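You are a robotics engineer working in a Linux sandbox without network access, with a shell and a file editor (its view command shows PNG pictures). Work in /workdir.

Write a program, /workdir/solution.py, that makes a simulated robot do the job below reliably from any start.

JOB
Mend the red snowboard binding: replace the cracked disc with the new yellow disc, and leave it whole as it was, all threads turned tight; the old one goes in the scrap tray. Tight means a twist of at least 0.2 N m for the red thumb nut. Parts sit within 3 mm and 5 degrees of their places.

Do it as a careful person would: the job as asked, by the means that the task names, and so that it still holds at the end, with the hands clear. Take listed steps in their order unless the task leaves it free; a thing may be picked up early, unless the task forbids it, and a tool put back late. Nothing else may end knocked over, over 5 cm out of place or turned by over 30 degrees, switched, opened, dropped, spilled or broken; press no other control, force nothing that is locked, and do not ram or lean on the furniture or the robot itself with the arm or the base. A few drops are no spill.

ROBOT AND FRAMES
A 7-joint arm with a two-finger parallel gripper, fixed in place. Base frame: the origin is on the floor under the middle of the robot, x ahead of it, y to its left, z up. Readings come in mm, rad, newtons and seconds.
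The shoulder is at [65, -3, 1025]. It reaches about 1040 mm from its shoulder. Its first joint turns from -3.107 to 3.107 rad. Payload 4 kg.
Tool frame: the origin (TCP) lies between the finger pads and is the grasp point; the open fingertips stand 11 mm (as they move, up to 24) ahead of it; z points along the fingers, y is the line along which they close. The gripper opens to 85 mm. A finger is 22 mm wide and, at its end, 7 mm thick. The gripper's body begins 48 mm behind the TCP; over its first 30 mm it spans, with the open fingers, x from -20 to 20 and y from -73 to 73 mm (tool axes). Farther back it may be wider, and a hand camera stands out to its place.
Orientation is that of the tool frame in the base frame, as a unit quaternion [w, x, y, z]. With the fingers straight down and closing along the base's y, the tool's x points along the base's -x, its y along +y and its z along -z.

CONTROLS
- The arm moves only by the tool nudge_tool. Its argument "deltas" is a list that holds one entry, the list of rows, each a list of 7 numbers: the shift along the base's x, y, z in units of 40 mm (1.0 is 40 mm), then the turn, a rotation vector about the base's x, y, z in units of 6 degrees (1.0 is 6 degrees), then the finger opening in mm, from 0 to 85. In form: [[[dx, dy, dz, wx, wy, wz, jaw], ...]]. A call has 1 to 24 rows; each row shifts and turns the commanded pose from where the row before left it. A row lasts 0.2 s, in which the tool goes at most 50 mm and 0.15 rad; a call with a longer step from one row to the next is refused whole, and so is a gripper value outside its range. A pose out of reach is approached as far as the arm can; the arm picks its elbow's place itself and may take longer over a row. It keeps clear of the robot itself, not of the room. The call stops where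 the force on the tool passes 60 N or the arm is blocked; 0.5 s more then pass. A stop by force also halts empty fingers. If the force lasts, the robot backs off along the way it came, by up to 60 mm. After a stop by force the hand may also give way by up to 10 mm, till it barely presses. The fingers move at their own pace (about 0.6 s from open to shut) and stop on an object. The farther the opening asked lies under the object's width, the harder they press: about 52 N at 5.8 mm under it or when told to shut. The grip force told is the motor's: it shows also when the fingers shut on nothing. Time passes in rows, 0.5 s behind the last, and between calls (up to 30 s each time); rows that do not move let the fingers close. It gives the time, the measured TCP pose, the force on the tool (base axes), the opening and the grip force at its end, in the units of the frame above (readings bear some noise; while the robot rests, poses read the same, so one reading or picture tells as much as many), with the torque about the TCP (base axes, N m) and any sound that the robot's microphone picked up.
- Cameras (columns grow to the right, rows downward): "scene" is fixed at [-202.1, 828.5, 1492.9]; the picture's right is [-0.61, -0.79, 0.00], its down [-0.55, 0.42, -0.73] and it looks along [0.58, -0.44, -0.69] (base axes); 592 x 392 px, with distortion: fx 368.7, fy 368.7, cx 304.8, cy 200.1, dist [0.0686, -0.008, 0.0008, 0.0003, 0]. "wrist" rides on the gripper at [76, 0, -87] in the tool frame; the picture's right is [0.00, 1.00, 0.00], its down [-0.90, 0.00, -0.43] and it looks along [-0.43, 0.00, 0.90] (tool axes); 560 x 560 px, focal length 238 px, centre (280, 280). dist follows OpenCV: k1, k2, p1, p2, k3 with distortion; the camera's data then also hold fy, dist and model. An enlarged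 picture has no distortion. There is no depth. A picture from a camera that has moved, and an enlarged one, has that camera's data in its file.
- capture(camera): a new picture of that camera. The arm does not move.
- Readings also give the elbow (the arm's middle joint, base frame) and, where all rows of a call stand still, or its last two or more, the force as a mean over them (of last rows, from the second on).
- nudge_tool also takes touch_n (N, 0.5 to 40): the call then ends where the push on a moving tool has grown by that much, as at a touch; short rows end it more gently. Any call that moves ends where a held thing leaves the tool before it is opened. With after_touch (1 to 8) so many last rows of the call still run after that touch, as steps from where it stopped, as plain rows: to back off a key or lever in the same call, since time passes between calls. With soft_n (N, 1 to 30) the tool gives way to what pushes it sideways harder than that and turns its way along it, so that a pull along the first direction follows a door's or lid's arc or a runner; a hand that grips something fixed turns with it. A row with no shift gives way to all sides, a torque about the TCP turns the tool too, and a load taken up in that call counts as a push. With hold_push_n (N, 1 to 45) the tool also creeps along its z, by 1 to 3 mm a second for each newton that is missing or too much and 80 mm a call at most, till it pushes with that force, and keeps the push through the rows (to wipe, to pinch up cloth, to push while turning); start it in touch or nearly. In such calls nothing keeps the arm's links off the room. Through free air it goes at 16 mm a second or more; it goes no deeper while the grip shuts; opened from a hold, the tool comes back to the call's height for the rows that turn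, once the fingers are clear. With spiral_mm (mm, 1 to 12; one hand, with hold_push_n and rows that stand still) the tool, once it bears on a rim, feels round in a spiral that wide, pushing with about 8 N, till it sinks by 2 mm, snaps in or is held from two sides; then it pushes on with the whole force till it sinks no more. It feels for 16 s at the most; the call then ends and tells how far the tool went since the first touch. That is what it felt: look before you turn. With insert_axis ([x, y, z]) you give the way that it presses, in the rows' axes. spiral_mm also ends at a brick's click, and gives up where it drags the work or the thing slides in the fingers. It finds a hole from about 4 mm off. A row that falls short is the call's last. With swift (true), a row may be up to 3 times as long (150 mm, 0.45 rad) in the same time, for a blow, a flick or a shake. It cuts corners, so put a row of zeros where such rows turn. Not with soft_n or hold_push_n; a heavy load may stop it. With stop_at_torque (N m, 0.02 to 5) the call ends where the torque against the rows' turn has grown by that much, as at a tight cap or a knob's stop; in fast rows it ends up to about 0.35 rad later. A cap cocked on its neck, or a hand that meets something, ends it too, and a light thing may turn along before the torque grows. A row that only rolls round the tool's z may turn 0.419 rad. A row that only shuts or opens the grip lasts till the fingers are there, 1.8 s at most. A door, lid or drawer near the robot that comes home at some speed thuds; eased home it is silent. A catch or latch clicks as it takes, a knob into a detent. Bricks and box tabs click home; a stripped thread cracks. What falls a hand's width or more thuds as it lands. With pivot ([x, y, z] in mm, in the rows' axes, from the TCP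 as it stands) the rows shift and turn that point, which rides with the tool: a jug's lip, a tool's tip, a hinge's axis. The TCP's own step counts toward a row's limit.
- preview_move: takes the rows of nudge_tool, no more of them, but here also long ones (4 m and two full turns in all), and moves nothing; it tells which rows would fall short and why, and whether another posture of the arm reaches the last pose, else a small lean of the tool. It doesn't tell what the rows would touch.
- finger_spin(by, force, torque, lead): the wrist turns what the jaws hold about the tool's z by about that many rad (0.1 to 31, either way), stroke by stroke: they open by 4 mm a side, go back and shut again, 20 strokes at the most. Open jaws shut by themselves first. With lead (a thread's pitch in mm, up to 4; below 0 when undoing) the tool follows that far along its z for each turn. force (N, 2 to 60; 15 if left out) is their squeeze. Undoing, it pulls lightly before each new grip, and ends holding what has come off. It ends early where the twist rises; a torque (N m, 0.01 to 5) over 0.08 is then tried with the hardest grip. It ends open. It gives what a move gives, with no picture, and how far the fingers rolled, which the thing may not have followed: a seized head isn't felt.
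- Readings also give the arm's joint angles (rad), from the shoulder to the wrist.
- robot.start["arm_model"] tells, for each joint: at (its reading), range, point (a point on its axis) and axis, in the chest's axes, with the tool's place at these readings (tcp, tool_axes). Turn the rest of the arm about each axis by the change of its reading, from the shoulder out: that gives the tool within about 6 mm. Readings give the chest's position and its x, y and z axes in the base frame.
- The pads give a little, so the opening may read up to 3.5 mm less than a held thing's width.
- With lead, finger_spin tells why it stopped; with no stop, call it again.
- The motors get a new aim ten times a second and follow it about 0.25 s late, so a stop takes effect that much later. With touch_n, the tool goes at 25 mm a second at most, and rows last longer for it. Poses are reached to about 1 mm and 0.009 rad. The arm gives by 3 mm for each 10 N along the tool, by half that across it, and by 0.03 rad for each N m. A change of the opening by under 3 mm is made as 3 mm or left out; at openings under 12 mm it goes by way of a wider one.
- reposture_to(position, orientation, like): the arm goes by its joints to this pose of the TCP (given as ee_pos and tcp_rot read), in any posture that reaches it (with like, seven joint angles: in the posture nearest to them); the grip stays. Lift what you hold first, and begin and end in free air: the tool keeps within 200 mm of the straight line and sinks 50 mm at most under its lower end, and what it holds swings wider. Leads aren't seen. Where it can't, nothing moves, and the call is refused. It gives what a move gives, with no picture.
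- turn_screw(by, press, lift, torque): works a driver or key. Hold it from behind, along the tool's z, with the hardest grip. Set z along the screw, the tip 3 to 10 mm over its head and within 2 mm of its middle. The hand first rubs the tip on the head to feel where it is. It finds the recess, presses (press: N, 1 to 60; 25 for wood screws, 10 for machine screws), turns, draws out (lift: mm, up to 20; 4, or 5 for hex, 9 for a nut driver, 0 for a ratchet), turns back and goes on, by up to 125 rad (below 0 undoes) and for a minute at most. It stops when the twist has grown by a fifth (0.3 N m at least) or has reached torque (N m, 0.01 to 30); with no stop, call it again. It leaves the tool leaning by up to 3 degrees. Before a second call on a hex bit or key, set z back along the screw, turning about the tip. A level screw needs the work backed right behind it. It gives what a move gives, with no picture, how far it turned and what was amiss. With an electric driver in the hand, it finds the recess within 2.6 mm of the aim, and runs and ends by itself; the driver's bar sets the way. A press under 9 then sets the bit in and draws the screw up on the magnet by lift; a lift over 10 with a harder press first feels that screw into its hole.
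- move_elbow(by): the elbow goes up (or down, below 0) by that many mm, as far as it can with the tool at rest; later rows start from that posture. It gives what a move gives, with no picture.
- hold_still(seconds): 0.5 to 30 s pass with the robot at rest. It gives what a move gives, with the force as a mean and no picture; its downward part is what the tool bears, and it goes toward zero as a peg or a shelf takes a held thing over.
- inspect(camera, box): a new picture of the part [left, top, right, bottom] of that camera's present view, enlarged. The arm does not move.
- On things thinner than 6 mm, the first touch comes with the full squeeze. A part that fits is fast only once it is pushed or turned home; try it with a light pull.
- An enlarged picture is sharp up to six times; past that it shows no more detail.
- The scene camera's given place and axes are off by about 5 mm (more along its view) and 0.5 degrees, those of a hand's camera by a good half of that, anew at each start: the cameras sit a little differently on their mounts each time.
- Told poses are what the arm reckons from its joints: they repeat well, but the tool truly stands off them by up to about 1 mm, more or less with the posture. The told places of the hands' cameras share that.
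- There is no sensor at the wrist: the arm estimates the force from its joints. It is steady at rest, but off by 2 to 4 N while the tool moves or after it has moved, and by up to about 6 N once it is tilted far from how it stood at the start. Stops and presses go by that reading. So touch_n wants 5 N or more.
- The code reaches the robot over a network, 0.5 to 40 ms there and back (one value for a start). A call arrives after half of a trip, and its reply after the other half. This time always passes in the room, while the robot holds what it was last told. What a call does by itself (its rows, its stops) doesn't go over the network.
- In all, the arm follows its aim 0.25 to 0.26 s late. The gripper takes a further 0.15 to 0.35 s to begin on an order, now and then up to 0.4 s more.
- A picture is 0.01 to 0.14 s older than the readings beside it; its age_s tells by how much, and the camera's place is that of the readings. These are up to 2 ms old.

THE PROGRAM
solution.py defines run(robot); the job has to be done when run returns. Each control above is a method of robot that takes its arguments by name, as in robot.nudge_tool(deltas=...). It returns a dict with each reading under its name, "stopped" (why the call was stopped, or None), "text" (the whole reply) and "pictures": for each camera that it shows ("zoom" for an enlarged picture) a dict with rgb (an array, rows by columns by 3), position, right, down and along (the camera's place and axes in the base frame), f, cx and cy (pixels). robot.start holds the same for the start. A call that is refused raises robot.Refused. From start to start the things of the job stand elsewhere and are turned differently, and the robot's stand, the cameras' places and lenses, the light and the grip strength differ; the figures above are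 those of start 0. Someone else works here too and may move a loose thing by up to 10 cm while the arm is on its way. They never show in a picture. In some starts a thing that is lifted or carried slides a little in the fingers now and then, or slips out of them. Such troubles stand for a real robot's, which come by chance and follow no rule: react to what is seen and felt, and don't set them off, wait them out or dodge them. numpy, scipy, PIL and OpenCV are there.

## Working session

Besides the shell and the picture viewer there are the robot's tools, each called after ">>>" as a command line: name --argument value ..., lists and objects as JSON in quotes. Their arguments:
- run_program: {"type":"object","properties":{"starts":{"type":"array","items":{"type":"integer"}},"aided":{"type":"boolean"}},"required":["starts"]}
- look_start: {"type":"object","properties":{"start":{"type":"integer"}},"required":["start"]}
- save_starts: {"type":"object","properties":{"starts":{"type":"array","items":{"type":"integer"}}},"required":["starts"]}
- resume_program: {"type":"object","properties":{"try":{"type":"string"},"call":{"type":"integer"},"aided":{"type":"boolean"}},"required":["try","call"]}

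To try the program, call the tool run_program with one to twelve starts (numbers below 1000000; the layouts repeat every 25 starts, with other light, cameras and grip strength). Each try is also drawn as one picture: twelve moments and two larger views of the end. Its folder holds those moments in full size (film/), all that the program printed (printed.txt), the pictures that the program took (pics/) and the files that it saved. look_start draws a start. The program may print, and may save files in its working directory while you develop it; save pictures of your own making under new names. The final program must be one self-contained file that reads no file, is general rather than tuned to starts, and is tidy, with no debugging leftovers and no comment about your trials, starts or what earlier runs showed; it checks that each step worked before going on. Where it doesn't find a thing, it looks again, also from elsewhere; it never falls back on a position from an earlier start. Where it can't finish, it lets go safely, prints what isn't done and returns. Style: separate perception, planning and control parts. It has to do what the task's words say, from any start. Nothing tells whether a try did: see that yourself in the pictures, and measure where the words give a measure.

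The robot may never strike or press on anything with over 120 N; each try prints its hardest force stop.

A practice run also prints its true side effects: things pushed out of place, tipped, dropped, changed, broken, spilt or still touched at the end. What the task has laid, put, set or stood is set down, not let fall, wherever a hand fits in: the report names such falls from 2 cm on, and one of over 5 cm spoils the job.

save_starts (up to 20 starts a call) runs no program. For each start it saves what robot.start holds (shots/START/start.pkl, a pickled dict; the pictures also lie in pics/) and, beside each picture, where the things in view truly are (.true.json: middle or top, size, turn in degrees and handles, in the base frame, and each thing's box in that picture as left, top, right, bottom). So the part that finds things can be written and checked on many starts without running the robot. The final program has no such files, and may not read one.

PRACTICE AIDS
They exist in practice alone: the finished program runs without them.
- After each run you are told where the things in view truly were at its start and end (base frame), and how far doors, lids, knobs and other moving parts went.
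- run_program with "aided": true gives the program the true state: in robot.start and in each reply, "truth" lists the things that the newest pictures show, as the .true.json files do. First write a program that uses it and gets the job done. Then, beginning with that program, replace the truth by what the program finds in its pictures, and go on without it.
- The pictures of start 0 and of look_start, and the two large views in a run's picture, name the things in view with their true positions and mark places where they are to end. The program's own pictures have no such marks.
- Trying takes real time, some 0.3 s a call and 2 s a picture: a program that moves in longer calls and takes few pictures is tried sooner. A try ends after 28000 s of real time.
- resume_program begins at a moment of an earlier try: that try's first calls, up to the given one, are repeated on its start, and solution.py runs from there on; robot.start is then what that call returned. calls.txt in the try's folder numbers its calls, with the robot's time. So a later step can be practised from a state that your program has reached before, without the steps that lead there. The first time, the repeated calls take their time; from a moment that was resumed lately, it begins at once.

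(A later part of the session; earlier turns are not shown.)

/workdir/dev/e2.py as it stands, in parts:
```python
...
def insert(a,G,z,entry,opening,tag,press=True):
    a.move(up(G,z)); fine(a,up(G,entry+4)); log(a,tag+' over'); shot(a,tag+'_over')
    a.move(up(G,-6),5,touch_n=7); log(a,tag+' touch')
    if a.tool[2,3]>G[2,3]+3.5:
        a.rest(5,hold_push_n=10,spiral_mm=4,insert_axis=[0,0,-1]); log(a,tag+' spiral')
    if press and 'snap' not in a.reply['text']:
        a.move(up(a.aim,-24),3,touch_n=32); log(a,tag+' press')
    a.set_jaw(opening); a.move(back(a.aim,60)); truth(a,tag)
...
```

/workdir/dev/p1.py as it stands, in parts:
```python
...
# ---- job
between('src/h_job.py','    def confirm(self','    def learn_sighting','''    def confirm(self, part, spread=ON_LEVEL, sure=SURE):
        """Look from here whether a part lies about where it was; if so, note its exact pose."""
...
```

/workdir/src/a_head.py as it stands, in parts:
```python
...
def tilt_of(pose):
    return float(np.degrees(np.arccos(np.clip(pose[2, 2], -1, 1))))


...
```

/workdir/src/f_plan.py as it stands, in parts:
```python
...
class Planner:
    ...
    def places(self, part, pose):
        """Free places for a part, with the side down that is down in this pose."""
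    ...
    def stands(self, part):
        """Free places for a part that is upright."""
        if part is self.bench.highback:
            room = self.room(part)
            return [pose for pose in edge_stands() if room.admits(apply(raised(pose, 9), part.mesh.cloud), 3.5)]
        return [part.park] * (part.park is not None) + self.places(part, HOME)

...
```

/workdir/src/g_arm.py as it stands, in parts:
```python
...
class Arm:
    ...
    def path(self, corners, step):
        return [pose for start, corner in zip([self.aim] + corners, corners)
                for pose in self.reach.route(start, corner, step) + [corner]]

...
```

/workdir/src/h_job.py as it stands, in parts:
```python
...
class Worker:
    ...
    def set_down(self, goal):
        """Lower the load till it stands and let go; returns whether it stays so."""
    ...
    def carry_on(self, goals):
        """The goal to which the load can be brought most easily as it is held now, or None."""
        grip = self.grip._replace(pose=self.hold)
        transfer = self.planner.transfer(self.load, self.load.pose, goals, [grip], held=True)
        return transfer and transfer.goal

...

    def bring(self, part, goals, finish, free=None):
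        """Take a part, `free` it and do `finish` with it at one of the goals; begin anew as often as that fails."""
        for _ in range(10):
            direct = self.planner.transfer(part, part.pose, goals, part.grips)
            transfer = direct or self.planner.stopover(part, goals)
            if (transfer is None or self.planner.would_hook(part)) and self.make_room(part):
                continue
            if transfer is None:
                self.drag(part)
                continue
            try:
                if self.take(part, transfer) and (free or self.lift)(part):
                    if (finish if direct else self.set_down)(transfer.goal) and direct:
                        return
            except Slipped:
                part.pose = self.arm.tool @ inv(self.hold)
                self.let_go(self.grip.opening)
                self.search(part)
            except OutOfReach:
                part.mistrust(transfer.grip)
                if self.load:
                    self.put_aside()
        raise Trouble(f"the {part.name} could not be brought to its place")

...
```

View /workdir/runs/039_start22/film.png

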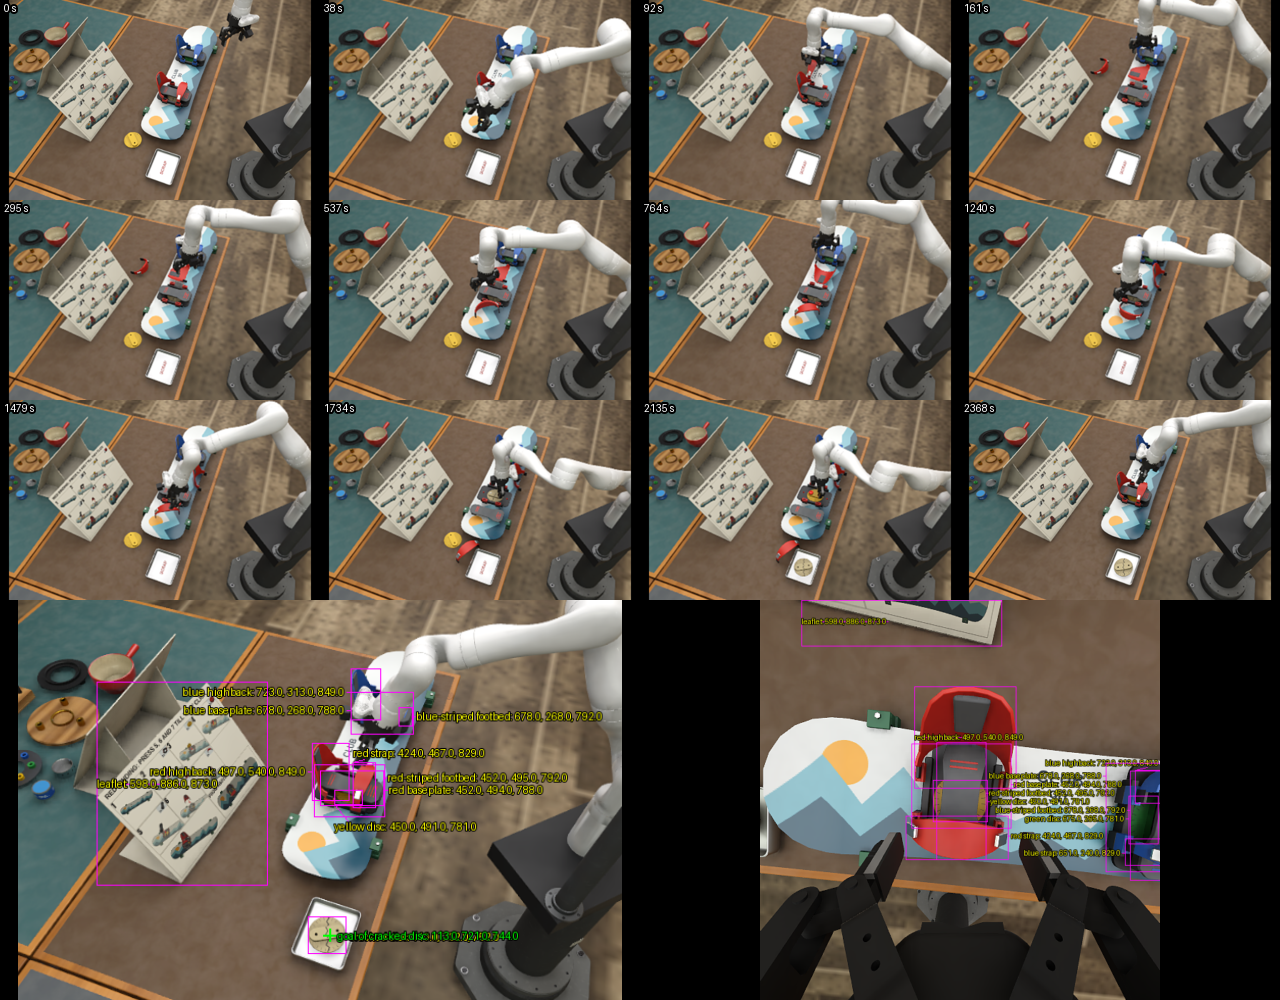

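```bash
cd /workdir; awk -F'[][]' '$2>=428 && $2<=500 || $2>=942 && $2<=1030 || $2>=1124 && $2<=1200' runs/039_start22/log.txt | sed 's/  */ /g' | cut -c1-200
```

```text
[428] confirm strap 030 True 0.91 moved [2.1 0.2] [-20.5 185. 38.9][ 76.9 -48.7 94.4] TRUTH-err [-0.2 0.2 -0.2] dyaw 1.2 tilt 78.4/79
[428] STOPOVER strap [-20.5 185. 38.9][ 76.9 -48.7 94.4] -> ('[-17.7 165.1 -18.2][ 0. 0. 120.]', '[-16.2 60. 57.7][ 5.5 -119.7 -9.5]', 3) 17s
[446] confirm strap 031 True 0.96 moved [0.3 0.5] [-20.7 185.1 39.2][ 77.5 -48.8 94.3] TRUTH-err [-0.3 0.5 -0.4] dyaw 0.9 tilt 78.8/79
[456] feel 0.5 p=[-48.9 105.6 34.2] l=[15. 12.] f=-56 F=[0. 0. 1.] w=18.9
[458] take True cost 3 p=[-48.8 105.3 35.1] l=[15. 12.] f=-56 F=[ 0. -0. 2.] w=6.9 goal [-17.7 165.1 -18.2][ 0. 0. 120.]
[460] in-hand 032 moved [ 2.8 1.8 -1.2][ 5.2 -6.1 0.6] 0.94
[460] load [-17.8 179.4 61.3][ 81.1 -57.2 90.7] TRUTH-err [-0.3 1. -0.5] dyaw 38.5 tilt 85.8/85
[465] move_elbow {'by': 44.6726300294182} [ 99. 74. 22. 56. 40. 85. -113.]
[467] in-hand 033 moved [ 6.2 -1.2 0.7][ -4. -15.8 -1.5] 0.95
[467] load [-18.3 169.8 20.6][ 16.5 -6.7 113.1] TRUTH-err [-0.1 -0.4 -0.3] dyaw -0.4 tilt 15.0/15
[473] ! stopped in row 8: F touch
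[473] feel 6.6 p=[-62.9 123. 45.1] l=[-71. -38.] f=-53 F=[ 2. 1. -3.] w=6.0
[474] ! stopped in row 3: F touch
[474] feel 18.6 p=[-62.9 122.1 43.1] l=[-71. -37.] f=-53 F=[2. 0. 0.] w=6.0
[475] ! stopped in row 3: F touch
[475] feel 19.0 p=[-62.8 122.7 43.5] l=[-71. -38.] f=-53 F=[ 1. 1. -1.] w=6.0
[476] in-hand 034 moved [-0.1 -0.1 -0. ][-0.2 -0.1 0.1] 0.93
[476] load [-17.4 166.3 -3.9][ 1.2 -0.7 119.7] TRUTH-err [ 0.4 -0. 0.3] dyaw -0.2 tilt 1.1/1
[478] ! stopped in row 2: F touch
[478] feel 7.0 p=[-62.1 123.3 45.4] l=[-72. -39.] f=-52 F=[ 2. 2. -0.] w=6.0
[479] ! stopped in row 3: F touch
[479] feel 20.7 p=[-62.7 122.8 45.3] l=[-72. -39.] f=-53 F=[ 2. 1. -0.] w=6.0
[480] ! stopped in row 3: F touch
[480] feel 21.2 p=[-62.5 122.7 45.8] l=[-72. -39.] f=-52 F=[2. 1. 1.] w=6.0
[480] in-hand 035 moved [ 0.1 -0. -0.4][-0.2 -0.1 -0. ] 0.93
[480] load [-17. 165.7 -2.6][ 0.1 0.4 119.8] TRUTH-err [0.4 0.5 0.4] dyaw -0.1 tilt 0.3/0
[482] ! stopped in row 2: F touch
[482] feel 6.8 p=[-62.2 122.5 45.2] l=[-72. -39.] f=-52 F=[1. 1. 2.] w=6.0
[483] ! stopped in row 3: F touch
[483] feel 21.1 p=[-62.4 122.5 45.5] l=[-72. -39.] f=-52 F=[1. 1. 2.] w=6.0
[484] ! stopped in row 3: F touch
[484] feel 21.6 p=[-62.5 122.3 46. ] l=[-73. -39.] f=-52 F=[3. 2. 0.] w=6.0
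[485] in-hand 036 moved [ 0. -0. -0.][-0. -0. -0.] 0.94
[485] load [-16.9 165.2 -2.7][ 0. 0.2 119.7] TRUTH-err [ 0.4 -0.1 0.2] dyaw -0.2 tilt 0.2/0
[488] let go p=[-84.2 161.5 51.3] l=[-73. -39.] f=-52 F=[ 2. 1. -1.] w=20.7
[488] confirm strap 037 False 0.03 moved [ 6.6 10.8] [-24.7 167.5 -2.7][ 0. 0.4 130.5] TRUTH-err [-10.1 23.3 26.2] dyaw 6.8 tilt 0.2/89
[496] confirm strap 038 False 0.0 moved [8.4 1.9] [-11.1 159.6 -2.7][ 0. 0.2 121.6] TRUTH-err [-10.1 23.3 26.2] dyaw 6.8 tilt 0.2/89
[496] search strap
[498] spots 039 [[25.0, 86.0, -10.0], [313.0, 113.0, -10.0]]
[942] recognise 094 [ 6. 134. 5.] [ 29.9 107.3 -70.1][ -0. -0.1 -48. ] 0.24 6s
[942] recognise 095 [ 6. 134. 5.] [ 50.5 79.9 -28.1][-78.7 48.6 95.6] 0.95 6s
[942] recognise 096 [ 6. 134. 5.] [ 50.5 79.9 -28.1][-78.7 48.6 95.6] 0.95 6s
[942] found [ 50.5 79.9 -28.1][-78.7 48.6 95.6] TRUTH-err [-0.5 0.4 0.3] dyaw 3.0 tilt 79.3/79
[942] take False cost 31 p=[ 19.5 122.6 160.5] l=[-3. -5.] f=-37 F=[ 1. -0. -1.] w=84.9 goal [-10.3 377.3 -50.2][ 0. 0. 150.]
[942] STOPOVER strap [ 50.5 79.9 -28.1][-78.7 48.6 95.6] -> ('[ 0.3 169.8 -18.2][ 0. 0. 90.]', '[-53.4 60. 57.7][-149. 6.8 -86. ]', 4) 10s
[978] sag 27 [ 58. 61. -36. 55. 49. 83. 62.] p=[-27.6 110.4 78.3] l=[-19. -4.] f=109 F=[ 0. -0. -0.] w=20.1
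[978] confirm strap 097 True 0.96 moved [0.4 0.4] [ 50.5 79.3 -28.1][-78.7 49.1 95.3] TRUTH-err [-0.2 0.2 0. ] dyaw 3.7 tilt 79.5/79
[980] sag 27 [ 58. 61. -36. 55. 49. 83. 62.] p=[-27.7 110.4 78.1] l=[-19. -4.] f=109 F=[ 0. 0. -1.] w=20.1
[988] feel 0.6 p=[-23.5 95. 35.4] l=[-20. -4.] f=108 F=[ 1. -1. -1.] w=20.1
[990] take True cost 4 p=[-23.4 95.3 36.3] l=[-19. -4.] f=108 F=[ 1. -1. 1.] w=6.3 goal [ 0.3 169.8 -18.2][ 0. 0. 90.]
[992] in-hand 098 moved [ 3.9 -1.2 -0.3][-4.6 -5. -0.4] 0.94
[992] load [54. 81.1 -9.8][-86.5 48.3 91.6] TRUTH-err [ 0.4 -0.5 -0.9] dyaw -25.7 tilt 85.4/85
[997] move_elbow {'by': 132.43580790431372} [ 27. 70. -19. 66. -46. 76. 117.]
[1000] in-hand 099 moved [ 0.1 0.3 -0.1][ 0.5 -0. 0. ] 0.93
[1000] load [ -0.6 170.8 12.2][ 0.3 0.3 90.4] TRUTH-err [0.6 0.1 0.1] dyaw 0.5 tilt 0.3/0
[1003] feel 4.8 p=[-58.6 115.1 49.2] l=[64. 9.] f=86 F=[-2. 2. 10.] w=6.3
[1004] ! stopped in row 3: F touch
[1004] feel 17.6 p=[-58.5 115.7 48. ] l=[64. 8.] f=86 F=[-2. 2. 1.] w=6.3
[1005] ! stopped in row 3: F touch
[1005] feel 17.9 p=[-57.9 115.7 48.3] l=[64. 9.] f=86 F=[-2. 3. 1.] w=6.3
[1005] in-hand 100 moved [-0. 0. 0.1][ 0. -0. -0.] 0.94
[1005] load [ 2.1 168.8 -7.6][-1.8 0.9 89.7] TRUTH-err [-0. 0.6 -0.6] dyaw -0.2 tilt 1.8/2
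[1007] feel 4.9 p=[-58.5 115.2 49.3] l=[65. 9.] f=86 F=[-5. 4. 11.] w=6.3
[1008] ! stopped in row 3: F touch
[1008] feel 18.5 p=[-58.2 115.5 49. ] l=[64. 8.] f=86 F=[-3. 2. 3.] w=6.3
[1009] ! stopped in row 3: F touch
[1009] feel 18.1 p=[-58.2 115.8 48.5] l=[64. 8.] f=85 F=[-3. 3. 4.] w=6.3
[1010] in-hand 101 moved [ 0. 0. -0.][ 0.1 -0. 0. ] 0.93
[1010] load [ 1.8 169.3 -6.3][-1.1 0.7 89.5] TRUTH-err [ 0.6 1.2 -0.7] dyaw 0.6 tilt 1.1/1
[1011] ! stopped in row 2: F touch
[1011] feel 6.3 p=[-57. 114.7 50.5] l=[65. 9.] f=86 F=[-4. 3. 5.] w=6.3
[1012] ! stopped in row 3: F touch
[1012] feel 20.3 p=[-56.8 114.9 50.7] l=[65. 9.] f=85 F=[-3. 2. 3.] w=6.3
[1014] ! stopped in row 2: F touch
[1014] feel 20.9 p=[-56.7 115.2 51.2] l=[66. 9.] f=85 F=[-2. 3. 3.] w=6.3
[1014] in-hand 102 moved [ 0. 0. -0.][ 0. -0. -0.] 0.93
[1014] load [ 2.3 169.9 -3.6][-0.2 0.2 89.9] TRUTH-err [0. 0.9 0.4] dyaw -0.0 tilt 0.3/0
[1018] let go p=[-51.9 74.9 69.7] l=[66. 9.] f=86 F=[-1. 2. 1.] w=20.7
[1018] confirm strap 103 False 0.15 moved [12. 6.1] [ 9. 163.5 -3.7][-0.3 0.3 95.9] TRUTH-err [ 5. 0.2 36.4] dyaw -9.0 tilt 0.3/79
[1024] confirm strap 104 False 0.09 moved [5.8 6. ] [ -3.3 175.1 -3.6][-0.2 0.3 95.8] TRUTH-err [ 5. 0.2 36.4] dyaw -9.0 tilt 0.3/79
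[1024] search strap
[1026] spots 105 [[-30.0, 154.0, -10.0], [313.0, 113.0, -10.0]]
[1124] recognise 118 [ -3. 146. 5.] [-13.5 110.7 -81.1][ -0.1 -0. -94. ] 0.35 7s
[1124] recognise 119 [ -3. 146. 5.] [ -5.5 76.4 -29.5][-56.4 63.5 68.7] 0.92 6s
[1124] recognise 120 [ -3. 146. 5.] [ -5.5 76.4 -29.5][-56.4 63.5 68.7] 0.92 5s
[1124] found [ -5.5 76.4 -29.5][-56.4 63.5 68.7] TRUTH-err [ 0.2 0.6 -0.6] dyaw -0.3 tilt 78.7/79
[1124] set_down FAILED p=[ 13.3 133.1 158.3] l=[-3. -5.] f=-36 F=[ 1. -0. 0.] w=85.2
[1124] STOPOVER strap [ -5.5 76.4 -29.5][-56.4 63.5 68.7] -> ('[ 0.3 169.8 -18.2][ 0. 0. 90.]', '[-53.4 60. 57.7][-149. 6.8 -86. ]', 3) 7s
[1159] confirm strap 121 True 0.96 moved [0.4 0.3] [ -5.8 76. -29.3][-56.3 63.8 68.7] TRUTH-err [ 0.1 0.2 -0.6] dyaw 0.7 tilt 78.8/79
[1168] feel 0.7 p=[-60.3 129.4 34.5] l=[-18. 7.] f=74 F=[ 0. -0. 0.] w=20.7
[1170] take True cost 3 p=[-60.3 129.4 34.5] l=[-18. 7.] f=74 F=[-0. -0. 0.] w=6.9 goal [ 0.3 169.8 -18.2][ 0. 0. 90.]
[1171] in-hand 122 moved [ 2.9 -2.4 -0.8][-4. -3.9 -0.7] 0.95
[1171] load [ -2.5 76.2 -10.8][-62.6 64.4 66.8] TRUTH-err [-0.3 -0. -0.1] dyaw -22.0 tilt 83.4/83
[1176] sag 25 [ 23. 71. -29. 67. -36. 71. 112.] p=[-58.9 116.6 67.1] l=[64. 10.] f=86 F=[-1. 2. 1.] w=6.9
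[1177] in-hand 123 moved [0.2 0.2 0.1][0.2 0.1 0.1] 0.9
[1177] load [ 0.4 170.1 12.7][ 0. 0.1 89.7] TRUTH-err [ 1. 0.9 -0.4] dyaw -0.1 tilt 0.1/0
[1179] feel 3.4 p=[-58.6 116.8 47.5] l=[63. 9.] f=86 F=[-3. 2. 6.] w=6.9
[1180] ! stopped in row 3: F touch
[1180] feel 17.3 p=[-58.7 117.2 47.5] l=[63. 9.] f=86 F=[-2. 3. 3.] w=6.9
[1181] ! stopped in row 2: F touch
[1181] feel 17.6 p=[-59.2 117.1 47.8] l=[63. 9.] f=85 F=[-3. 2. 3.] w=6.9
[1182] in-hand 124 moved [-0.1 0. 0.1][ 0. -0. -0.] 0.93
[1182] load [ 0.4 170.1 -6.2][-0.5 0.2 89.8] TRUTH-err [0.1 0.5 0. ] dyaw -0.1 tilt 0.5/0
[1183] feel 4.3 p=[-59.4 116.6 48.5] l=[64. 10.] f=86 F=[-6. 4. 9.] w=6.9
[1184] ! stopped in row 3: F touch
[1184] feel 16.9 p=[-59.5 116.6 47.2] l=[63. 9.] f=86 F=[-1. 3. 2.] w=6.9
[1185] ! stopped in row 3: F touch
[1185] feel 16.3 p=[-59.1 117. 46.6] l=[63. 9.] f=86 F=[-1. 3. 3.] w=6.9
[1186] in-hand 125 moved [-0. 0. 0.][ 0. -0. -0.] 0.93
[1186] load [ 0.3 169.3 -8.2][-1.2 0.8 89.8] TRUTH-err [-0.2 0.6 -0.6] dyaw -0.1 tilt 1.3/1
[1187] feel 4.6 p=[-59.4 116.5 48.9] l=[64. 9.] f=86 F=[-4. 4. 10.] w=6.9
[1188] ! stopped in row 3: F touch
[1188] feel 17.5 p=[-59.2 116.3 47.9] l=[63. 9.] f=86 F=[-1. 1. 1.] w=6.9
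[1189] ! stopped in row 3: F touch
[1189] feel 17.0 p=[-58.7 116.5 47.4] l=[63. 9.] f=86 F=[-2. 2. 2.] w=6.9
[1190] in-hand 126 moved [ 0.1 0. -0.1][ 0.1 -0. 0. ] 0.94
[1190] load [ 1.5 169.7 -6.7][-0.8 0.2 89.7] TRUTH-err [ 0.2 1.1 -0.4] dyaw -0.2 tilt 0.7/1
[1192] let go p=[-52.9 76.3 66.6] l=[64. 9.] f=86 F=[-1. 3. 0.] w=20.7
[1193] confirm strap 127 False 0.0 moved [0. 0.] [ 1.5 169.7 -6.7][-0.8 0.2 89.7] TRUTH-err [ 8.1 18.8 33.6] dyaw 8.8 tilt 0.7/79
[1199] confirm strap 128 False 0.11 moved [5.8 8.1] [ 2.4 168.2 -6.7][-0.9 0.2 97.7] TRUTH-err [ 8.1 18.8 33.6] dyaw 8.8 tilt 0.7/79
[1199] search strap
```

```bash
cd /workdir; cat src/f_plan.py
```

```text
# ================================================================ planning

UPPER_ARM, FOREARM, WRIST_TO_TCP = 420.7, 314.5, 309.5
LONGEST_SPAN, EASY_SPAN, WIDEST_TWIST, STEEPEST_LEAN = 726.0, 705.0, 160.0, 70.0
SAFE_DROOP, MOST_BEND = 18.0, 111.0     # a wrist that is straighter may flip over; it cannot bend any more
STAND_OFF = 45.0
CARD_FOOT, CARD_LEAN = 180.0, 0.55
TABLE_SIDE = 160.0      # how far from the middle line things may be set down
BRINK = -115.0          # what is set down beyond this is near the table's edge
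CLEARINGS = ([(x, y, 0) for x, y in ((0, 135), (0, -160), (-15, -120), (-15, -200), (65, -160), (60, 110))]
             + [(x, y, TABLE) for x, y in ((132, 20), (-132, 20), (132, -160), (-80, 345), (20, 360), (110, 335))])
Transfer = namedtuple("Transfer", "grip goal cost")


def lean_and_facing(pose):
    """Splits a tool's orientation into a lean away from straight down and a heading."""
    lean = unit((pose[1, 2], -pose[0, 2], 0)) * tilt_of(pose @ DOWNWARD)
    return lean, heading((spin(-lean) @ pose)[:3, 0])


class Reach:
    """What the arm can do from its post, a point on its first joint's axis level with the shoulder."""

    def __init__(self, post):
        self.post = post

    def outward(self, point):
        return heading(np.subtract(point, self.post))

    def twist(self, tool):
        """How far the camera is turned from pointing away from the robot."""
        return wrap(lean_and_facing(tool)[1] - self.outward(apply(tool, (0, 0, -WRIST_TO_TCP))))

    def wrist_angles(self, tool):
        """How far the wrist is bent with the elbow up: in all, and downward from the forearm."""
        wrist = apply(tool, (0, 0, -WRIST_TO_TCP)) - self.post
        span = length(wrist)
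        corner = np.arccos((span ** 2 + FOREARM ** 2 - UPPER_ARM ** 2) / (2 * span * FOREARM))
        slope = np.arcsin(wrist[2] / span) - corner
        forearm, under = (np.append(unit(wrist[:2]) * np.cos(a), np.sin(a)) for a in (slope, slope - np.pi / 2))
        return np.degrees([np.arccos(forearm @ tool[:3, 2]), np.arcsin(under @ tool[:3, 2])])

    def strain(self, tool, least_droop=-8):
        """0 for an easy pose, more for an awkward one, infinite for one out of reach."""
        wrist = apply(tool, (0, 0, -WRIST_TO_TCP)) - self.post
        if (not 280 < length(wrist) < LONGEST_SPAN or length(wrist[:2]) < 170
                or tilt_of(tool @ DOWNWARD) > STEEPEST_LEAN or abs(self.twist(tool)) > WIDEST_TWIST + 2):
            return np.inf
        bend, droop = self.wrist_angles(tool)
        if bend > MOST_BEND or droop < least_droop:
            return np.inf
        return max(length(wrist) - EASY_SPAN, 1.5 * SAFE_DROOP - droop, 0) / 4 + abs(self.twist(tool)) / 60

    def haven(self, tool):
        """A pose high up, with the wrist nearly straight, at which the arm can change its posture."""
        side = rot_z(self.outward(apply(tool, (0, 0, -WRIST_TO_TCP))))
        return (shift(*self.post) @ side @ shift(430, 0, 390) @ rot_y(-62)
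                @ hand_pose((0, 0, -WRIST_TO_TCP), np.clip(self.twist(tool), -WIDEST_TWIST, WIDEST_TWIST)))

    def route(self, start, goal, step):
        """Poses from start to goal, turning the way round that the last joint allows."""
        (lean, facing), (goal_lean, goal_facing) = lean_and_facing(start), lean_and_facing(goal)
        turn = wrap(goal_facing - facing)
        if abs(turn) > 10:
            turn += 360 * round((self.twist(goal) - self.twist(start) - turn) / 360)
        offset = goal[:3, 3] - start[:3, 3]
        count = int(max(length(offset) / step, (abs(turn) + length(goal_lean - lean)) / 8)) + 1
        return [shift(*start[:3, 3] + t * offset) @ spin(lean + t * (goal_lean - lean))
                @ hand_pose((0, 0, 0), facing + t * turn) for t in np.arange(1, count + 1) / count]

    def elbow_sag(self, tool, elbow):
        """How far the elbow lies under the highest place it could have."""
        axis = unit(apply(tool, (0, 0, -WRIST_TO_TCP)) - self.post)
        spoke = elbow - self.post - axis * (axis @ (elbow - self.post))
        return length(spoke) * length(axis[:2]) - spoke[2]

    def viewpoints(self, mount, point, distance, angles):
        """Tool poses in reach that look at a point; an angle is the camera's turn off outward and its pitch."""
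        for side, pitch in angles:
            tool = hand_pose((0, 0, 0), self.outward(point) + side, pitch + tilt_of(mount))
            tool = shift(*point - apply(tool @ mount, (0, 0, distance))) @ tool
            if self.strain(tool, SAFE_DROOP) < np.inf:
                yield tool


class Room:
    """The space that a set of placed meshes leaves free."""

    CELL, CELLS = 4.0, 500

    def __init__(self, bodies):
        self.points = np.vstack([apply(pose, mesh.cloud) for mesh, pose in bodies])
        self.skyline = lru_cache(self.skyline)

    @cached_property
    def tree(self):
        return cKDTree(self.points)

    @cached_property
    def heights(self):
        heights = np.full((self.CELLS, self.CELLS), TABLE, np.float32)
        np.maximum.at(heights, self.cells(self.points), self.points[:, 2])
        return heights

    def cells(self, points):
        return tuple(np.clip(points[:, :2] / self.CELL + self.CELLS / 2, 0, self.CELLS - 1).astype(int).T)

    def skyline(self, margin):
        """For each cell, the height of the highest thing within the margin."""
        return cv2.dilate(self.heights, np.ones((2 * int(margin / self.CELL) + 1,) * 2, np.uint8))

    def admits(self, points, gap):
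        return points[:, 2].min() > TABLE + gap and self.misses(points, gap)

    def misses(self, points, gap):
        low = points[points[:, 2] < self.skyline(gap + self.CELL)[self.cells(points)] + gap]
        return np.isinf(self.tree.query(low, distance_upper_bound=gap)[0]).all()

    def safe_height(self, poses, points, margin, headroom):
        """How high these poses' origins must lie for points that ride on them to pass over everything."""
        heights = self.skyline(margin)
        needed = [-np.inf]
        for pose in poses:
            placed = apply(pose, points)
            lift = (heights[self.cells(placed)] + headroom - placed[:, 2]).max()
            if lift > 0:
                needed.append(pose[2, 3] + lift)
        return max(needed)


class Planner:
    """Chooses grips and ways."""

    def __init__(self, bench, reach):
        self.bench, self.reach, self.wrist = bench, reach, wrist_mesh().cloud[::6]
        self.last_room = None, None

    def room(self, without):
        """The free space as it is now, but for one part."""
        bodies = self.bench.bodies(without)
        key = [(id(mesh), pose.tobytes()) for mesh, pose in bodies]
        if key != self.last_room[0]:
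            self.last_room = key, Room(bodies)
        return self.last_room[1]

    def hand(self, jaw):
        return np.vstack([hand_mesh(round(jaw)).cloud, self.wrist])

    def way(self, start, goal, jaws, load=None, hold=None):
        """Corners of a way over everything, as low as is safe, while the opening goes from one of `jaws` to the other.

        `load` is a part held with the tool at `hold`.
        """
        room = self.room(load)
        hand = np.vstack([self.hand(jaw)[::5] for jaw in {*jaws, sum(jaws) / 2}])
        riders = [(hand, 9, 9), (apply(inv(hold), load.mesh.cloud), 9, load.slack)] if load else [(hand, 14, 14)]
        across, along, _ = goal[:3, 3] - start[:3, 3]
        bends, ways = [[]], []
        if load and min(abs(across), abs(along)) > 40:
            bends += [[shift(across, 0, 0) @ start], [shift(0, along, 0) @ start]]
        for bend in bends:
            corners = [start, *bend, goal]
            poses = [start] + [pose for leg in zip(corners, corners[1:]) for pose in self.reach.route(*leg, 10)]
            height = max(room.safe_height(poses, *rider) for rider in riders)
            over = [raised(corner, max(height - corner[2, 3], 0)) for corner in corners]
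            ways.append((max(height, 0) + 8 * len(bend), over if height > start[2, 3] else over[1:]))
        corners = min(ways, key=lambda way: way[0])[1]
        return corners + [goal] * bool(corners[-1][2, 3] > goal[2, 3])

    def viewpoints(self, mount, point, distance, angles, load=None):
        """Poses in reach that look at a point and keep clear of things and of the card behind them."""
        room, hand = self.room(load), self.hand(85)[::5]
        for farther in (0, 40, 80):
            for tool in self.reach.viewpoints(mount, point, distance + farther, angles):
                x, _, z = apply(tool, hand).T
                if room.safe_height([tool], hand, 20, 20) == -np.inf and all(x < CARD_FOOT + CARD_LEAN * (z - TABLE)):
                    yield tool

    def two_viewpoints(self, mount, point, distance, angles, load=None):
        """Poses that look at a point from two sides, if it can be with nothing in front of it."""
        room, tools = self.room(load), list(self.viewpoints(mount, point, distance, angles, load))
        tools = [tool for tool in tools if room.misses(np.linspace(point, (tool @ mount)[:3, 3], 60)[4:], 10)] or tools
        rays = [(tool @ mount)[:3, 2] for tool in tools]
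        return tools[:1] + [tool for _, tool in ranked([max(ray @ rays[0], 0.9) for ray in rays[1:]], tools[1:])[:1]]

    def strain(self, tool, lift):
        strain = self.reach.strain(tool)
        if strain < np.inf:
            strain = max(strain, self.reach.strain(raised(tool, lift)), self.reach.strain(backed(tool, STAND_OFF)))
        return strain

    def has_room(self, room, tool, grip):
        """Whether the open hand can come to this pose and shut there."""
        shut, opened = hand_mesh(round(grip.width)).cloud, self.hand(grip.opening)
        return (room.admits(apply(tool, shut), 1.1) and room.admits(apply(tool, self.wrist), 4)
                and all(room.admits(apply(backed(tool, back), opened), 1.5) for back in (0, 20, STAND_OFF)))

    def would_hook(self, part):
        """Whether a part that is lifted from where it lies would catch a loose one."""
        loose = [(other.mesh, other.pose) for other in self.bench.neighbours(part)]
        swept = np.vstack([apply(raised(part.pose, height), part.mesh.cloud) for height in range(10, 100, 5)])
        return bool(loose) and not Room(loose).misses(swept, 2.5)

    def suits(self, room, part, pose, grip):
        return self.strain(pose @ grip.pose, part.entry + 10) < np.inf and self.has_room(room, pose @ grip.pose, grip)

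    def can_carry(self, room, part, pose, goal, grip):
        """Whether a part held in this grip can be carried from a pose to a goal and let go there."""
        ends = [raised(end @ grip.pose, 12) for end in (pose, goal)]
        return self.has_room(room, goal @ grip.pose, grip) and all(
            self.reach.strain(corner) < np.inf for corner in self.way(*ends, (grip.width,) * 2, part, grip.pose))

    def transfer(self, part, pose, goals, grips, held=False):
        """The easiest of the grips with which a part can be brought from a pose to one of the goals, or None."""
        room, best, lift = self.room(part), Transfer(None, None, np.inf), part.entry + 10
        firsts = [grip.cost + (0 if held else self.strain(pose @ grip.pose, lift)) for grip in grips]
        ways = [length(apply(goal - pose, part.mesh.middle)) / 50 + 15 * (apply(goal, part.mesh.middle)[0] < BRINK)
                for goal in goals]
        for first, grip in ranked(firsts, grips):
            if first + min(ways, default=np.inf) >= best.cost - 1:
                break
            if held or self.has_room(room, pose @ grip.pose, grip):
                costs = [first + way + self.strain(goal @ grip.pose, lift) for way, goal in zip(ways, goals)]
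                for cost, goal in ranked(costs, goals):
                    if cost < best.cost and self.can_carry(room, part, pose, goal, grip):
                        best = Transfer(grip, goal, cost)
        return best if best.grip else None

    def clearings(self, part):
        """Points where things may be set down; for a nut the top of the footbed is the roomiest."""
        footbed = self.bench.footbed
        pedestal = part in self.bench.nuts and tilt_of(footbed.pose) < 4
        return [apply(footbed.pose, (-10, 0, FOOTBED_TOP))] * pedestal + CLEARINGS

    def places(self, part, pose):
        """Free places for a part, with the side down that is down in this pose."""
        room, places = self.room(part), []
        for turn in yaws(360, 30):
            points = apply(turn @ pose, part.mesh.cloud[::3])
            foot = np.append((points.min(0) + points.max(0))[:2] / 2, apply(pose, part.mesh.points)[:, 2].min())
            for clearing in self.clearings(part):
                placed = points + clearing - foot
                if (np.abs(placed[:, 0]).max() < (BOARD_SIDE if clearing[2] == 0 else TABLE_SIDE)
                        and room.admits(placed + (0, 0, 11), 8)):
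                    places.append(shift(*clearing - foot) @ turn @ pose)
        return places

    def stands(self, part):
        """Free places for a part that is upright."""
        if part is self.bench.highback:
            room = self.room(part)
            return [pose for pose in edge_stands() if room.admits(apply(raised(pose, 9), part.mesh.cloud), 3.5)]
        return [part.park] * (part.park is not None) + self.places(part, HOME)

    def refuges(self, part, other):
        """Places away from another part where a part can still be taken when its turn comes."""
        earlier = self.bench.binding[:self.bench.binding.index(part)]
        room = Room(self.bench.bodies(part) + [(fitted.mesh, fitted.home) for fitted in earlier])
        return [pose for pose in self.stands(part) if part.gap(other.middle, pose) > other.mesh.radius + 75
                and any(self.suits(room, part, pose, grip) for grip in part.grips)]

    def fitting(self, part, grips):
        """The grips in which the hand meets the part with nothing but its pads."""
        itself = Room([(part.mesh, HOME)])
        return [grip for grip in grips if all(
            itself.misses(apply(backed(grip.pose, back), self.hand(jaw)), 1.5)
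            for back, jaw in ((0, grip.width + 8), (0, grip.opening), (15, grip.opening), (30, grip.opening)))]

    def toward(self, part, goals, grips):
        """A transfer to one of the goals, or else to a place from which there is one, or None."""
        room = self.room(part)
        useful = [grip for grip in grips if any(self.suits(room, part, goal, grip) for goal in goals)]
        return self.transfer(part, part.pose, goals, useful) or self.transfer(part, part.pose, [
            pose for pose in self.places(part, part.pose) if self.transfer(part, pose, goals, useful)], grips)

    def stopover(self, part, goals):
        """For a part that lies awkwardly: a transfer that stands it up, tips it over or lays it elsewhere."""
        grips = part.grips + self.fitting(part, part.spare_grips)
        stands = [pose for pose in self.stands(part) if self.transfer(part, pose, goals, part.grips)]
        transfers = [self.toward(part, stands, grips)]
        if tilt_of(part.pose) > part.tip[0]:
            righting = unit(np.cross(part.pose[:3, 2], (0, 0, 1))) * (tilt_of(part.pose) - part.tip[1])
            leans = spin(righting) @ part.pose, rot_y(part.tip[1]), rot_y(-part.tip[1])
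            tipped = [raised(pose, 4) for lean in leans for pose in self.places(part, lean)]
            transfers.append(self.toward(part, tipped, grips))
        easiest = min(filter(None, transfers), key=lambda transfer: transfer.cost, default=None)
        elsewhere = [pose for pose in self.places(part, part.pose) if apart(pose, part.pose, part.mesh.middle)[0] > 30]
        return easiest or self.transfer(part, part.pose, elsewhere, grips)

    def slides(self, part):
        """Shifts by which a part can be drawn over what it lies on, the shortest first."""
        room, points = self.room(part), apply(raised(part.pose, 3), part.mesh.cloud)
        level, free = min(points[:, 2].min() - 10, 0), [turn[:3, 0] for turn in yaws(360, 15)]
        widest = max(TABLE_SIDE - part.mesh.radius, abs(part.middle[0]))
        for distance in range(10, 181, 10):
            ends = part.middle + distance * np.reshape(free, (-1, 3))
            free = [way for way, end, floor in zip(free, ends, ground(ends)) if floor >= level and abs(end[0]) < widest
                    and room.misses(points + distance * way, min(distance / 12, 2.5))]
            if distance < 60 or distance % 30 == 0:
                yield from (shift(*distance * way) for way in free)

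    def pull(self, part):
        """For a part that no grip suits: a tool pose that presses on it, and a shift to where one does; or None."""
        room, points = self.room(part), apply(part.pose, part.mesh.cloud)
        crest = min(points[points[:, 2] > points[:, 2].max() - 1], key=lambda point: length((point - part.middle)[:2]))
        tops = [top for top in presses(crest) if self.suits(room, part, HOME, top)]
        tops.sort(key=lambda top: top.cost / 5 + self.strain(top.pose, 20))
        strays = [shift(*9 * turn[:3, 0]) @ part.pose for turn in yaws(360, 90)]
        strays += [about(part.middle, rot_z(yaw)) @ part.pose for yaw in (-6, 6)]
        for grips in (part.grips, self.fitting(part, part.spare_grips[::3])) if tops else ():
            for slide in self.slides(part):
                if any(all(self.suits(room, part, slide @ pose, grip) for pose in strays) for grip in grips):
                    for top in tops:
                        if all(self.suits(room, part, shift(*share * slide[:3, 3]), top) for share in (1, 0.5)):
                            return top.pose, slide
        return None

    def rolling_place(self, nut):
        """Where the hand can swing over a nut most easily, if it can be on top of the footbed; or None."""
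        room, grips = self.room(nut), rolling_grips(NUT_HEIGHT / 2)[:1] + rolling_grips(NUT_HEIGHT / 2, 9)[5::5]
        for site in self.clearings(nut):
            places = [shift(*site) @ turn for turn in yaws(360, 10)]
            strains = [max(self.reach.strain(place @ grip.pose, SAFE_DROOP) for grip in grips) for place in places]
            for strain, place in ranked(strains, places):
                if strain < np.inf and all(self.suits(room, nut, place, grip) for grip in grips):
                    return place
        return None
```

```bash
cd /workdir; cat src/g_arm.py
```

```text
# ================================================================ control: the arm

class Arm:
    """Moves the tool and keeps the latest readings, all in the frame `self.frame`."""

    GIVE = np.array([0.15, 0.15, 0.3])      # mm per newton, in the tool's axes

    def __init__(self, robot):
        self.robot, self.frame, self.reply = robot, HOME, robot.start
        self.reach = Reach(np.add(self.reply["chest position"], (60, 0, 0)))
        self.aim, self.jaw, self.sounds = self.tool, 85.0, []

    @property
    def tool(self):
        pose = shift(*self.reply["ee_pos"])
        pose[:3, :3] = Rotation.from_quat(np.roll(self.reply["tcp_rot"], -1)).as_matrix()
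        return inv(self.frame) @ pose

    @property
    def force(self):
        return self.frame[:3, :3].T @ self.reply["wrist_force"]

    @property
    def width(self):
        return float(self.reply["grip_width"])

    @property
    def is_tangled(self):
        """Whether the shoulder or the wrist has gone over to its mirror posture."""
        _, shoulder, _, _, forearm, _, _ = np.degrees(self.reply["joint angles"])
        return shoulder < 0 or abs(forearm) > 100

    def reframe(self, frame):
        """Go over to a frame given in the present one."""
        self.frame, self.aim = self.frame @ frame, inv(frame) @ self.aim
        self.reach.post = apply(inv(frame), self.reach.post)

    def note(self, reply):
        """Take in a reply; returns why the call ended early, or None."""
        self.reply = reply
        self.sounds += [line for line in reply["text"].splitlines() if line.startswith("heard")]
        if reply["stopped"]:
            self.aim = self.tool
            if "left the tool" in reply["stopped"]:
                raise Slipped
        return reply["stopped"]

    def heard(self, sound):
        return any(sound in line for line in self.sounds)

    def deltas(self, poses):
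        """The rows that lead from the present aim through the poses."""
        rows = []
        for last, pose in zip([self.aim] + poses, poses):
            offset, turn = pose[:3, 3] - last[:3, 3], rotvec(pose @ inv(last))
            rows.append([*self.frame[:3, :3] @ offset / 40, *self.frame[:3, :3] @ turn / 6, self.jaw])
        return [np.array(rows).tolist()]

    def send(self, poses, **options):
        """Run through the poses; returns why that ended early, or None."""
        for first in range(0, len(poses), 24):
            batch = poses[first:first + 24]
            deltas, self.aim = self.deltas(batch), batch[-1]
            stopped = self.note(self.robot.nudge_tool(deltas=deltas, **options))
            if stopped:
                return stopped
        return None

    def move(self, goal, step=20.0, **options):
        return self.send(self.reach.route(self.aim, goal, step), **options)

    def rest(self, rows=2, **options):
        return self.send([self.aim] * rows, **options)

    def set_jaw(self, opening):
        self.jaw = float(opening)
        self.rest(1)

    def path(self, corners, step):
        return [pose for start, corner in zip([self.aim] + corners, corners)
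                for pose in self.reach.route(start, corner, step) + [corner]]

    def can_travel(self, corners):
        """Whether the arm, in its present posture, would get through all these poses."""
        poses = self.path(corners, 60)
        samples = poses[::-(len(poses) // 24 + 1)][::-1]
        return "would fall short" not in self.robot.preview_move(deltas=self.deltas(samples))["text"]

    def untangle(self):
        """Take the plain posture, with the elbow up and the wrist bent down, at the pose that the tool has."""
        outward = heading(self.frame[:3, :3] @ (self.tool[:3, 3] - self.reach.post))
        plain = np.radians([outward, 16, 0, 77, 0, 25, self.reach.twist(self.tool)]).tolist()
        with suppress(self.robot.Refused):
            self.note(self.robot.reposture_to(position=self.reply["ee_pos"], orientation=self.reply["tcp_rot"],
                                              like=plain))
        self.aim = self.tool

    def travel(self, corners, step):
        """Go through free air by way of these poses."""
        if self.send(self.path(corners, step)):
            self.move(raised(self.aim, 20))
            raise Trouble("something is in the arm's way")
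        sag = self.reach.elbow_sag(self.tool, apply(inv(self.frame), self.reply["elbow"]))
        if sag > 30:
            self.note(self.robot.move_elbow(by=float(min(sag - 5, 400))))
        if not within(self.tool, self.aim, 3, 2):
            self.settle(corners[-1])

    def settle(self, goal):
        """Come to a pose nearby in free air as exactly as the arm can."""
        self.move(goal)
        for _ in range(3):
            self.rest(1)
            if within(self.tool, goal, 0.45, 0.3):
                break
            error, gain = inv(goal) @ self.tool, 1 if apart(self.tool, goal)[0] > 2 else 0.75
            self.aim = goal @ screw(gain * np.append(error[:3, 3], rotvec(error)))
            self.move(goal)

    def feel(self, goal, force=7):
        """Go slowly toward a pose till something is touched; returns how far short of it the tool is."""
        self.move(goal, 4, touch_n=force)
        return apart(self.tool, goal)[0]

    def ease(self):
        """Give way till the tool no longer presses or pulls."""
        for _ in range(4):
            if length(self.force) < 6:
                break
            self.move(self.aim @ shift(*self.GIVE * (self.force @ self.aim[:3, :3])))
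        self.aim = self.tool

    def press(self, most=50):
        """Push down ever harder till something snaps home; returns whether it did."""
        for wanted in (22, 32, 42, most, most, most):
            if self.heard("snap") or self.force[2] > most - 3:
                break
            if self.move(raised(self.aim, -max(wanted - self.force[2], 3) * 0.3), 3):
                break
        self.ease()
        return self.heard("snap")

    def is_held_down(self):
        """Try with a light pull whether what the fingers hold is fast."""
        start, height = self.aim, self.tool[2, 3]
        self.move(raised(start, 5))
        if self.tool[2, 3] > height + 2.5:
            return False
        self.move(start)
        return True

    def roll_to(self, twist, rise=0.0, **options):
        """Roll the upright tool about its own axis to that twist, rising by `rise` first."""
        start, turn = raised(self.aim, rise), twist - self.reach.twist(self.aim)
        count = int(abs(turn) / 22) + 1
        return self.send([start] + [start @ rot_z(-turn * k / count) for k in range(1, count + 1)], **options)

    def tighten(self, torque):
        """Turn what lies between the fingers clockwise to that torque; returns whether it was reached."""
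        for _ in range(4):
            self.note(self.robot.finger_spin(by=15, force=30, torque=torque, lead=PITCH))
            self.aim, self.jaw = self.tool, self.width
            if "torque asked for" in self.reply["text"]:
                return True
        return False
```

```bash
cd /workdir; cat dev/ed.py; cp -r src bak/src_039; python3 - <<'P'
import sys; sys.path.insert(0,'dev')
p='src/h_job.py'; t=open(p).read()
old='''    def bring(self, part, goals, finish, free=None):'''
new='''    def stop_over(self, goal):
        """Set the load down at a goal, or at a like place if it is held so that the hand has no room there."""
        if self.carry_on([goal]) is None:
            alike = self.planner.stands(self.load) if tilt_of(goal) < 1 else self.planner.places(self.load, goal)
            other = self.carry_on(alike)
            goal = goal if other is None else other
        return self.set_down(goal)

    def bring(self, part, goals, finish, free=None):'''
assert t.count(old)==1; t=t.replace(old,new)
old='(finish if direct else self.set_down)'; assert t.count(old)==1
t=t.replace(old,'(finish if direct else self.stop_over)')
open(p,'w').write(t)
P
grep -n -E 'left the tool|Slipped|let go|search highback|spots 016' runs/038_start223/log.txt | head -8 | cut -c1-160; awk '$2>=105 && $2<=135' runs/038_start223/calls.txt
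```

```text
def sub(p,a,b):
    p='/workdir/'+p; t=open(p).read(); assert t.count(a)==1,(p,a,t.count(a)); open(p,'w').write(t.replace(a,b))
def between(p,a,b,new):
    p='/workdir/'+p; t=open(p).read(); i=t.index(a); j=t.index(b,i) if b else len(t); open(p,'w').write(t[:i]+new+t[j:])
30:[93]   let go p=[  69.1 -159.4  121. ] l=[-0. -0.] f=90 F=[-0.  1. -0.] w=62.4
40:[114]      ! stopped in row 9: the held thing left the tool
41:[114]   EXC in travel Slipped() p=[  -5.2 -135.6  174.2] l=[24. -4.] f=62 F=[ 2.  0. -1.] w=0.0
42:[116]  let go p=[  -9.1 -153.4  215.5] l=[24. -4.] f=62 F=[-1.  0. -2.] w=30.0
43:[116]  search highback
44:[120]   spots 016 [[-9.0, -124.0, -10.0], [253.0, -161.0, -10.0], [275.0, 159.0, -10.0]]
150:[888]     let go p=[-49.1 155.9  96.1] l=[ 6. 11.] f=80 F=[ 1. -0. -1.] w=21.8
77 105.2 s nudge_tool
78 106.3 s nudge_tool
79 107.2 s nudge_tool
80 108.0 s nudge_tool
81 108.0 s inspect
82 110.3 s nudge_tool
83 111.1 s nudge_tool
84 111.1 s inspect
85 111.6 s preview_move
86 114.0 s nudge_tool
87 115.1 s nudge_tool
88 116.4 s nudge_tool
89 116.5 s preview_move
90 119.6 s nudge_tool
91 120.3 s nudge_tool
92 120.4 s capture
93 121.4 s preview_move
94 123.9 s nudge_tool
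95 124.6 s nudge_tool
96 124.7 s inspect
97 124.8 s preview_move
98 128.5 s nudge_tool
99 129.2 s nudge_tool
100 129.2 s inspect
```

```bash
cd /workdir; awk -F'[][]' '$2<=310' runs/039_start22/log.txt | sed 's/  */ /g' | cut -c1-200
```

```text
[117] search highback
[122] spots 001 [[11.0, -150.0, -10.0], [250.0, -160.0, -10.0], [311.0, 127.0, -10.0]]
[131] recognise 002 [ 12. -150. 5.] [ 109.2 -171.2 -64.1][ -0.1 -0.1 168.9] 0.16 8s
[131] recognise 003 [ 12. -150. 5.] [ -80.1 -148.2 30.2][163.1 0.7 65.7] 0.44 7s
[131] recognise 004 [ 12. -150. 5.] [ 6.9 -140.4 -73. ][ 8.7 -36.1 1.4] 0.22 7s
[169] move_elbow {'by': 88.50272658122864} [ 9. 59. -23. 54. -34. 47. 81.]
[172] recognise 005 [ 250. -160. -10.] [ 323.2 -166. -67.1][ 0. -0. 175.9] 0.26 7s
[172] recognise 006 [ 250. -160. -10.] [ 321. -170.6 -76. ][ 6.8 13. 179.4] 0.37 8s
[172] recognise 007 [ 250. -160. -10.] [ 319.9 -174.6 -71.1][ 3.8 12.8 162.4] 0.35 6s
[206] move_elbow {'by': 27.277637100807766} [ 82. 74. 43. 21. 2. 61. -62.]
[214] recognise 008 [311. 127. -10.] [338.2 39.6 -27. ][-0. 0. 72.5] 0.04 8s
[214] recognise 009 [311. 127. -10.] [348.8 40.7 18.8][-21.9 -41.7 27.3] 0.1 10s
[214] recognise 010 [311. 127. -10.] [347.9 34. 34.3][-26.6 -41.4 32.3] 0.07 7s
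[249] spots 011 [[249.0, -160.0, -10.0], [26.0, -145.0, -10.0], [317.0, 129.0, -10.0]]
[253] spots 012 [[-3.0, -145.0, -10.0], [251.0, -161.0, -10.0], [306.0, 128.0, -10.0]]
[256] spots 013 [[13.0, -170.0, -10.0], [251.0, -157.0, -10.0], [312.0, 120.0, -10.0], [-75.0, 1.0, -10.0]]
[265] recognise 014 [-61. 1. 39.] [22.8 -5.6 -6.6][ -0.1 -0. -97.5] 0.11 7s
[265] recognise 015 [-61. 1. 39.] [-28.9 3.7 75.1][ 76.2 -3.7 -32.4] 0.22 8s
[265] recognise 016 [-61. 1. 39.] [-34.3 -1.8 78.4][ 71.6 -0.8 -29.4] 0.22 10s
[299] spots 017 [[251.0, -165.0, -10.0], [38.0, -133.0, -10.0]]
[304] sag 24 [ -4. 48. -34. 78. -19. 50. 87.] p=[ -13. -203.2 161.2] l=[ 31. -27.] f=49 F=[ 0. 2. -1.] w=85.2
[308] recognise 018 [ 37. -144. 5.] [ 45.5 -58.3 22.8][ 0.1 0. -88.3] 0.08 9s
[308] recognise 019 [ 37. -144. 5.] [ -62.8 -146.3 84.5][-2.7 81.1 -2.8] 0.89 8s
[308] recognise 020 [ 37. -144. 5.] [ -62.8 -146.3 84.5][-2.7 81.1 -2.8] 0.89 6s
[308] found [ -62.8 -146.3 84.5][-2.7 81.1 -2.8] TRUTH-err [-0. 1. 0.5] dyaw -20.9 tilt 81.2/81
[308] STEP take off the highback
[308] bring highback
[308] STOPOVER highback [ -62.8 -146.3 84.5][-2.7 81.1 -2.8] -> ('[-12.7 -33.2 83.9][ 61. 65.2 -75.9]', '[ 24.2 -62.5 36.8][141.8 0. 110.8]', 3) 6s
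[308] make_room highback
[308] bring strap
```

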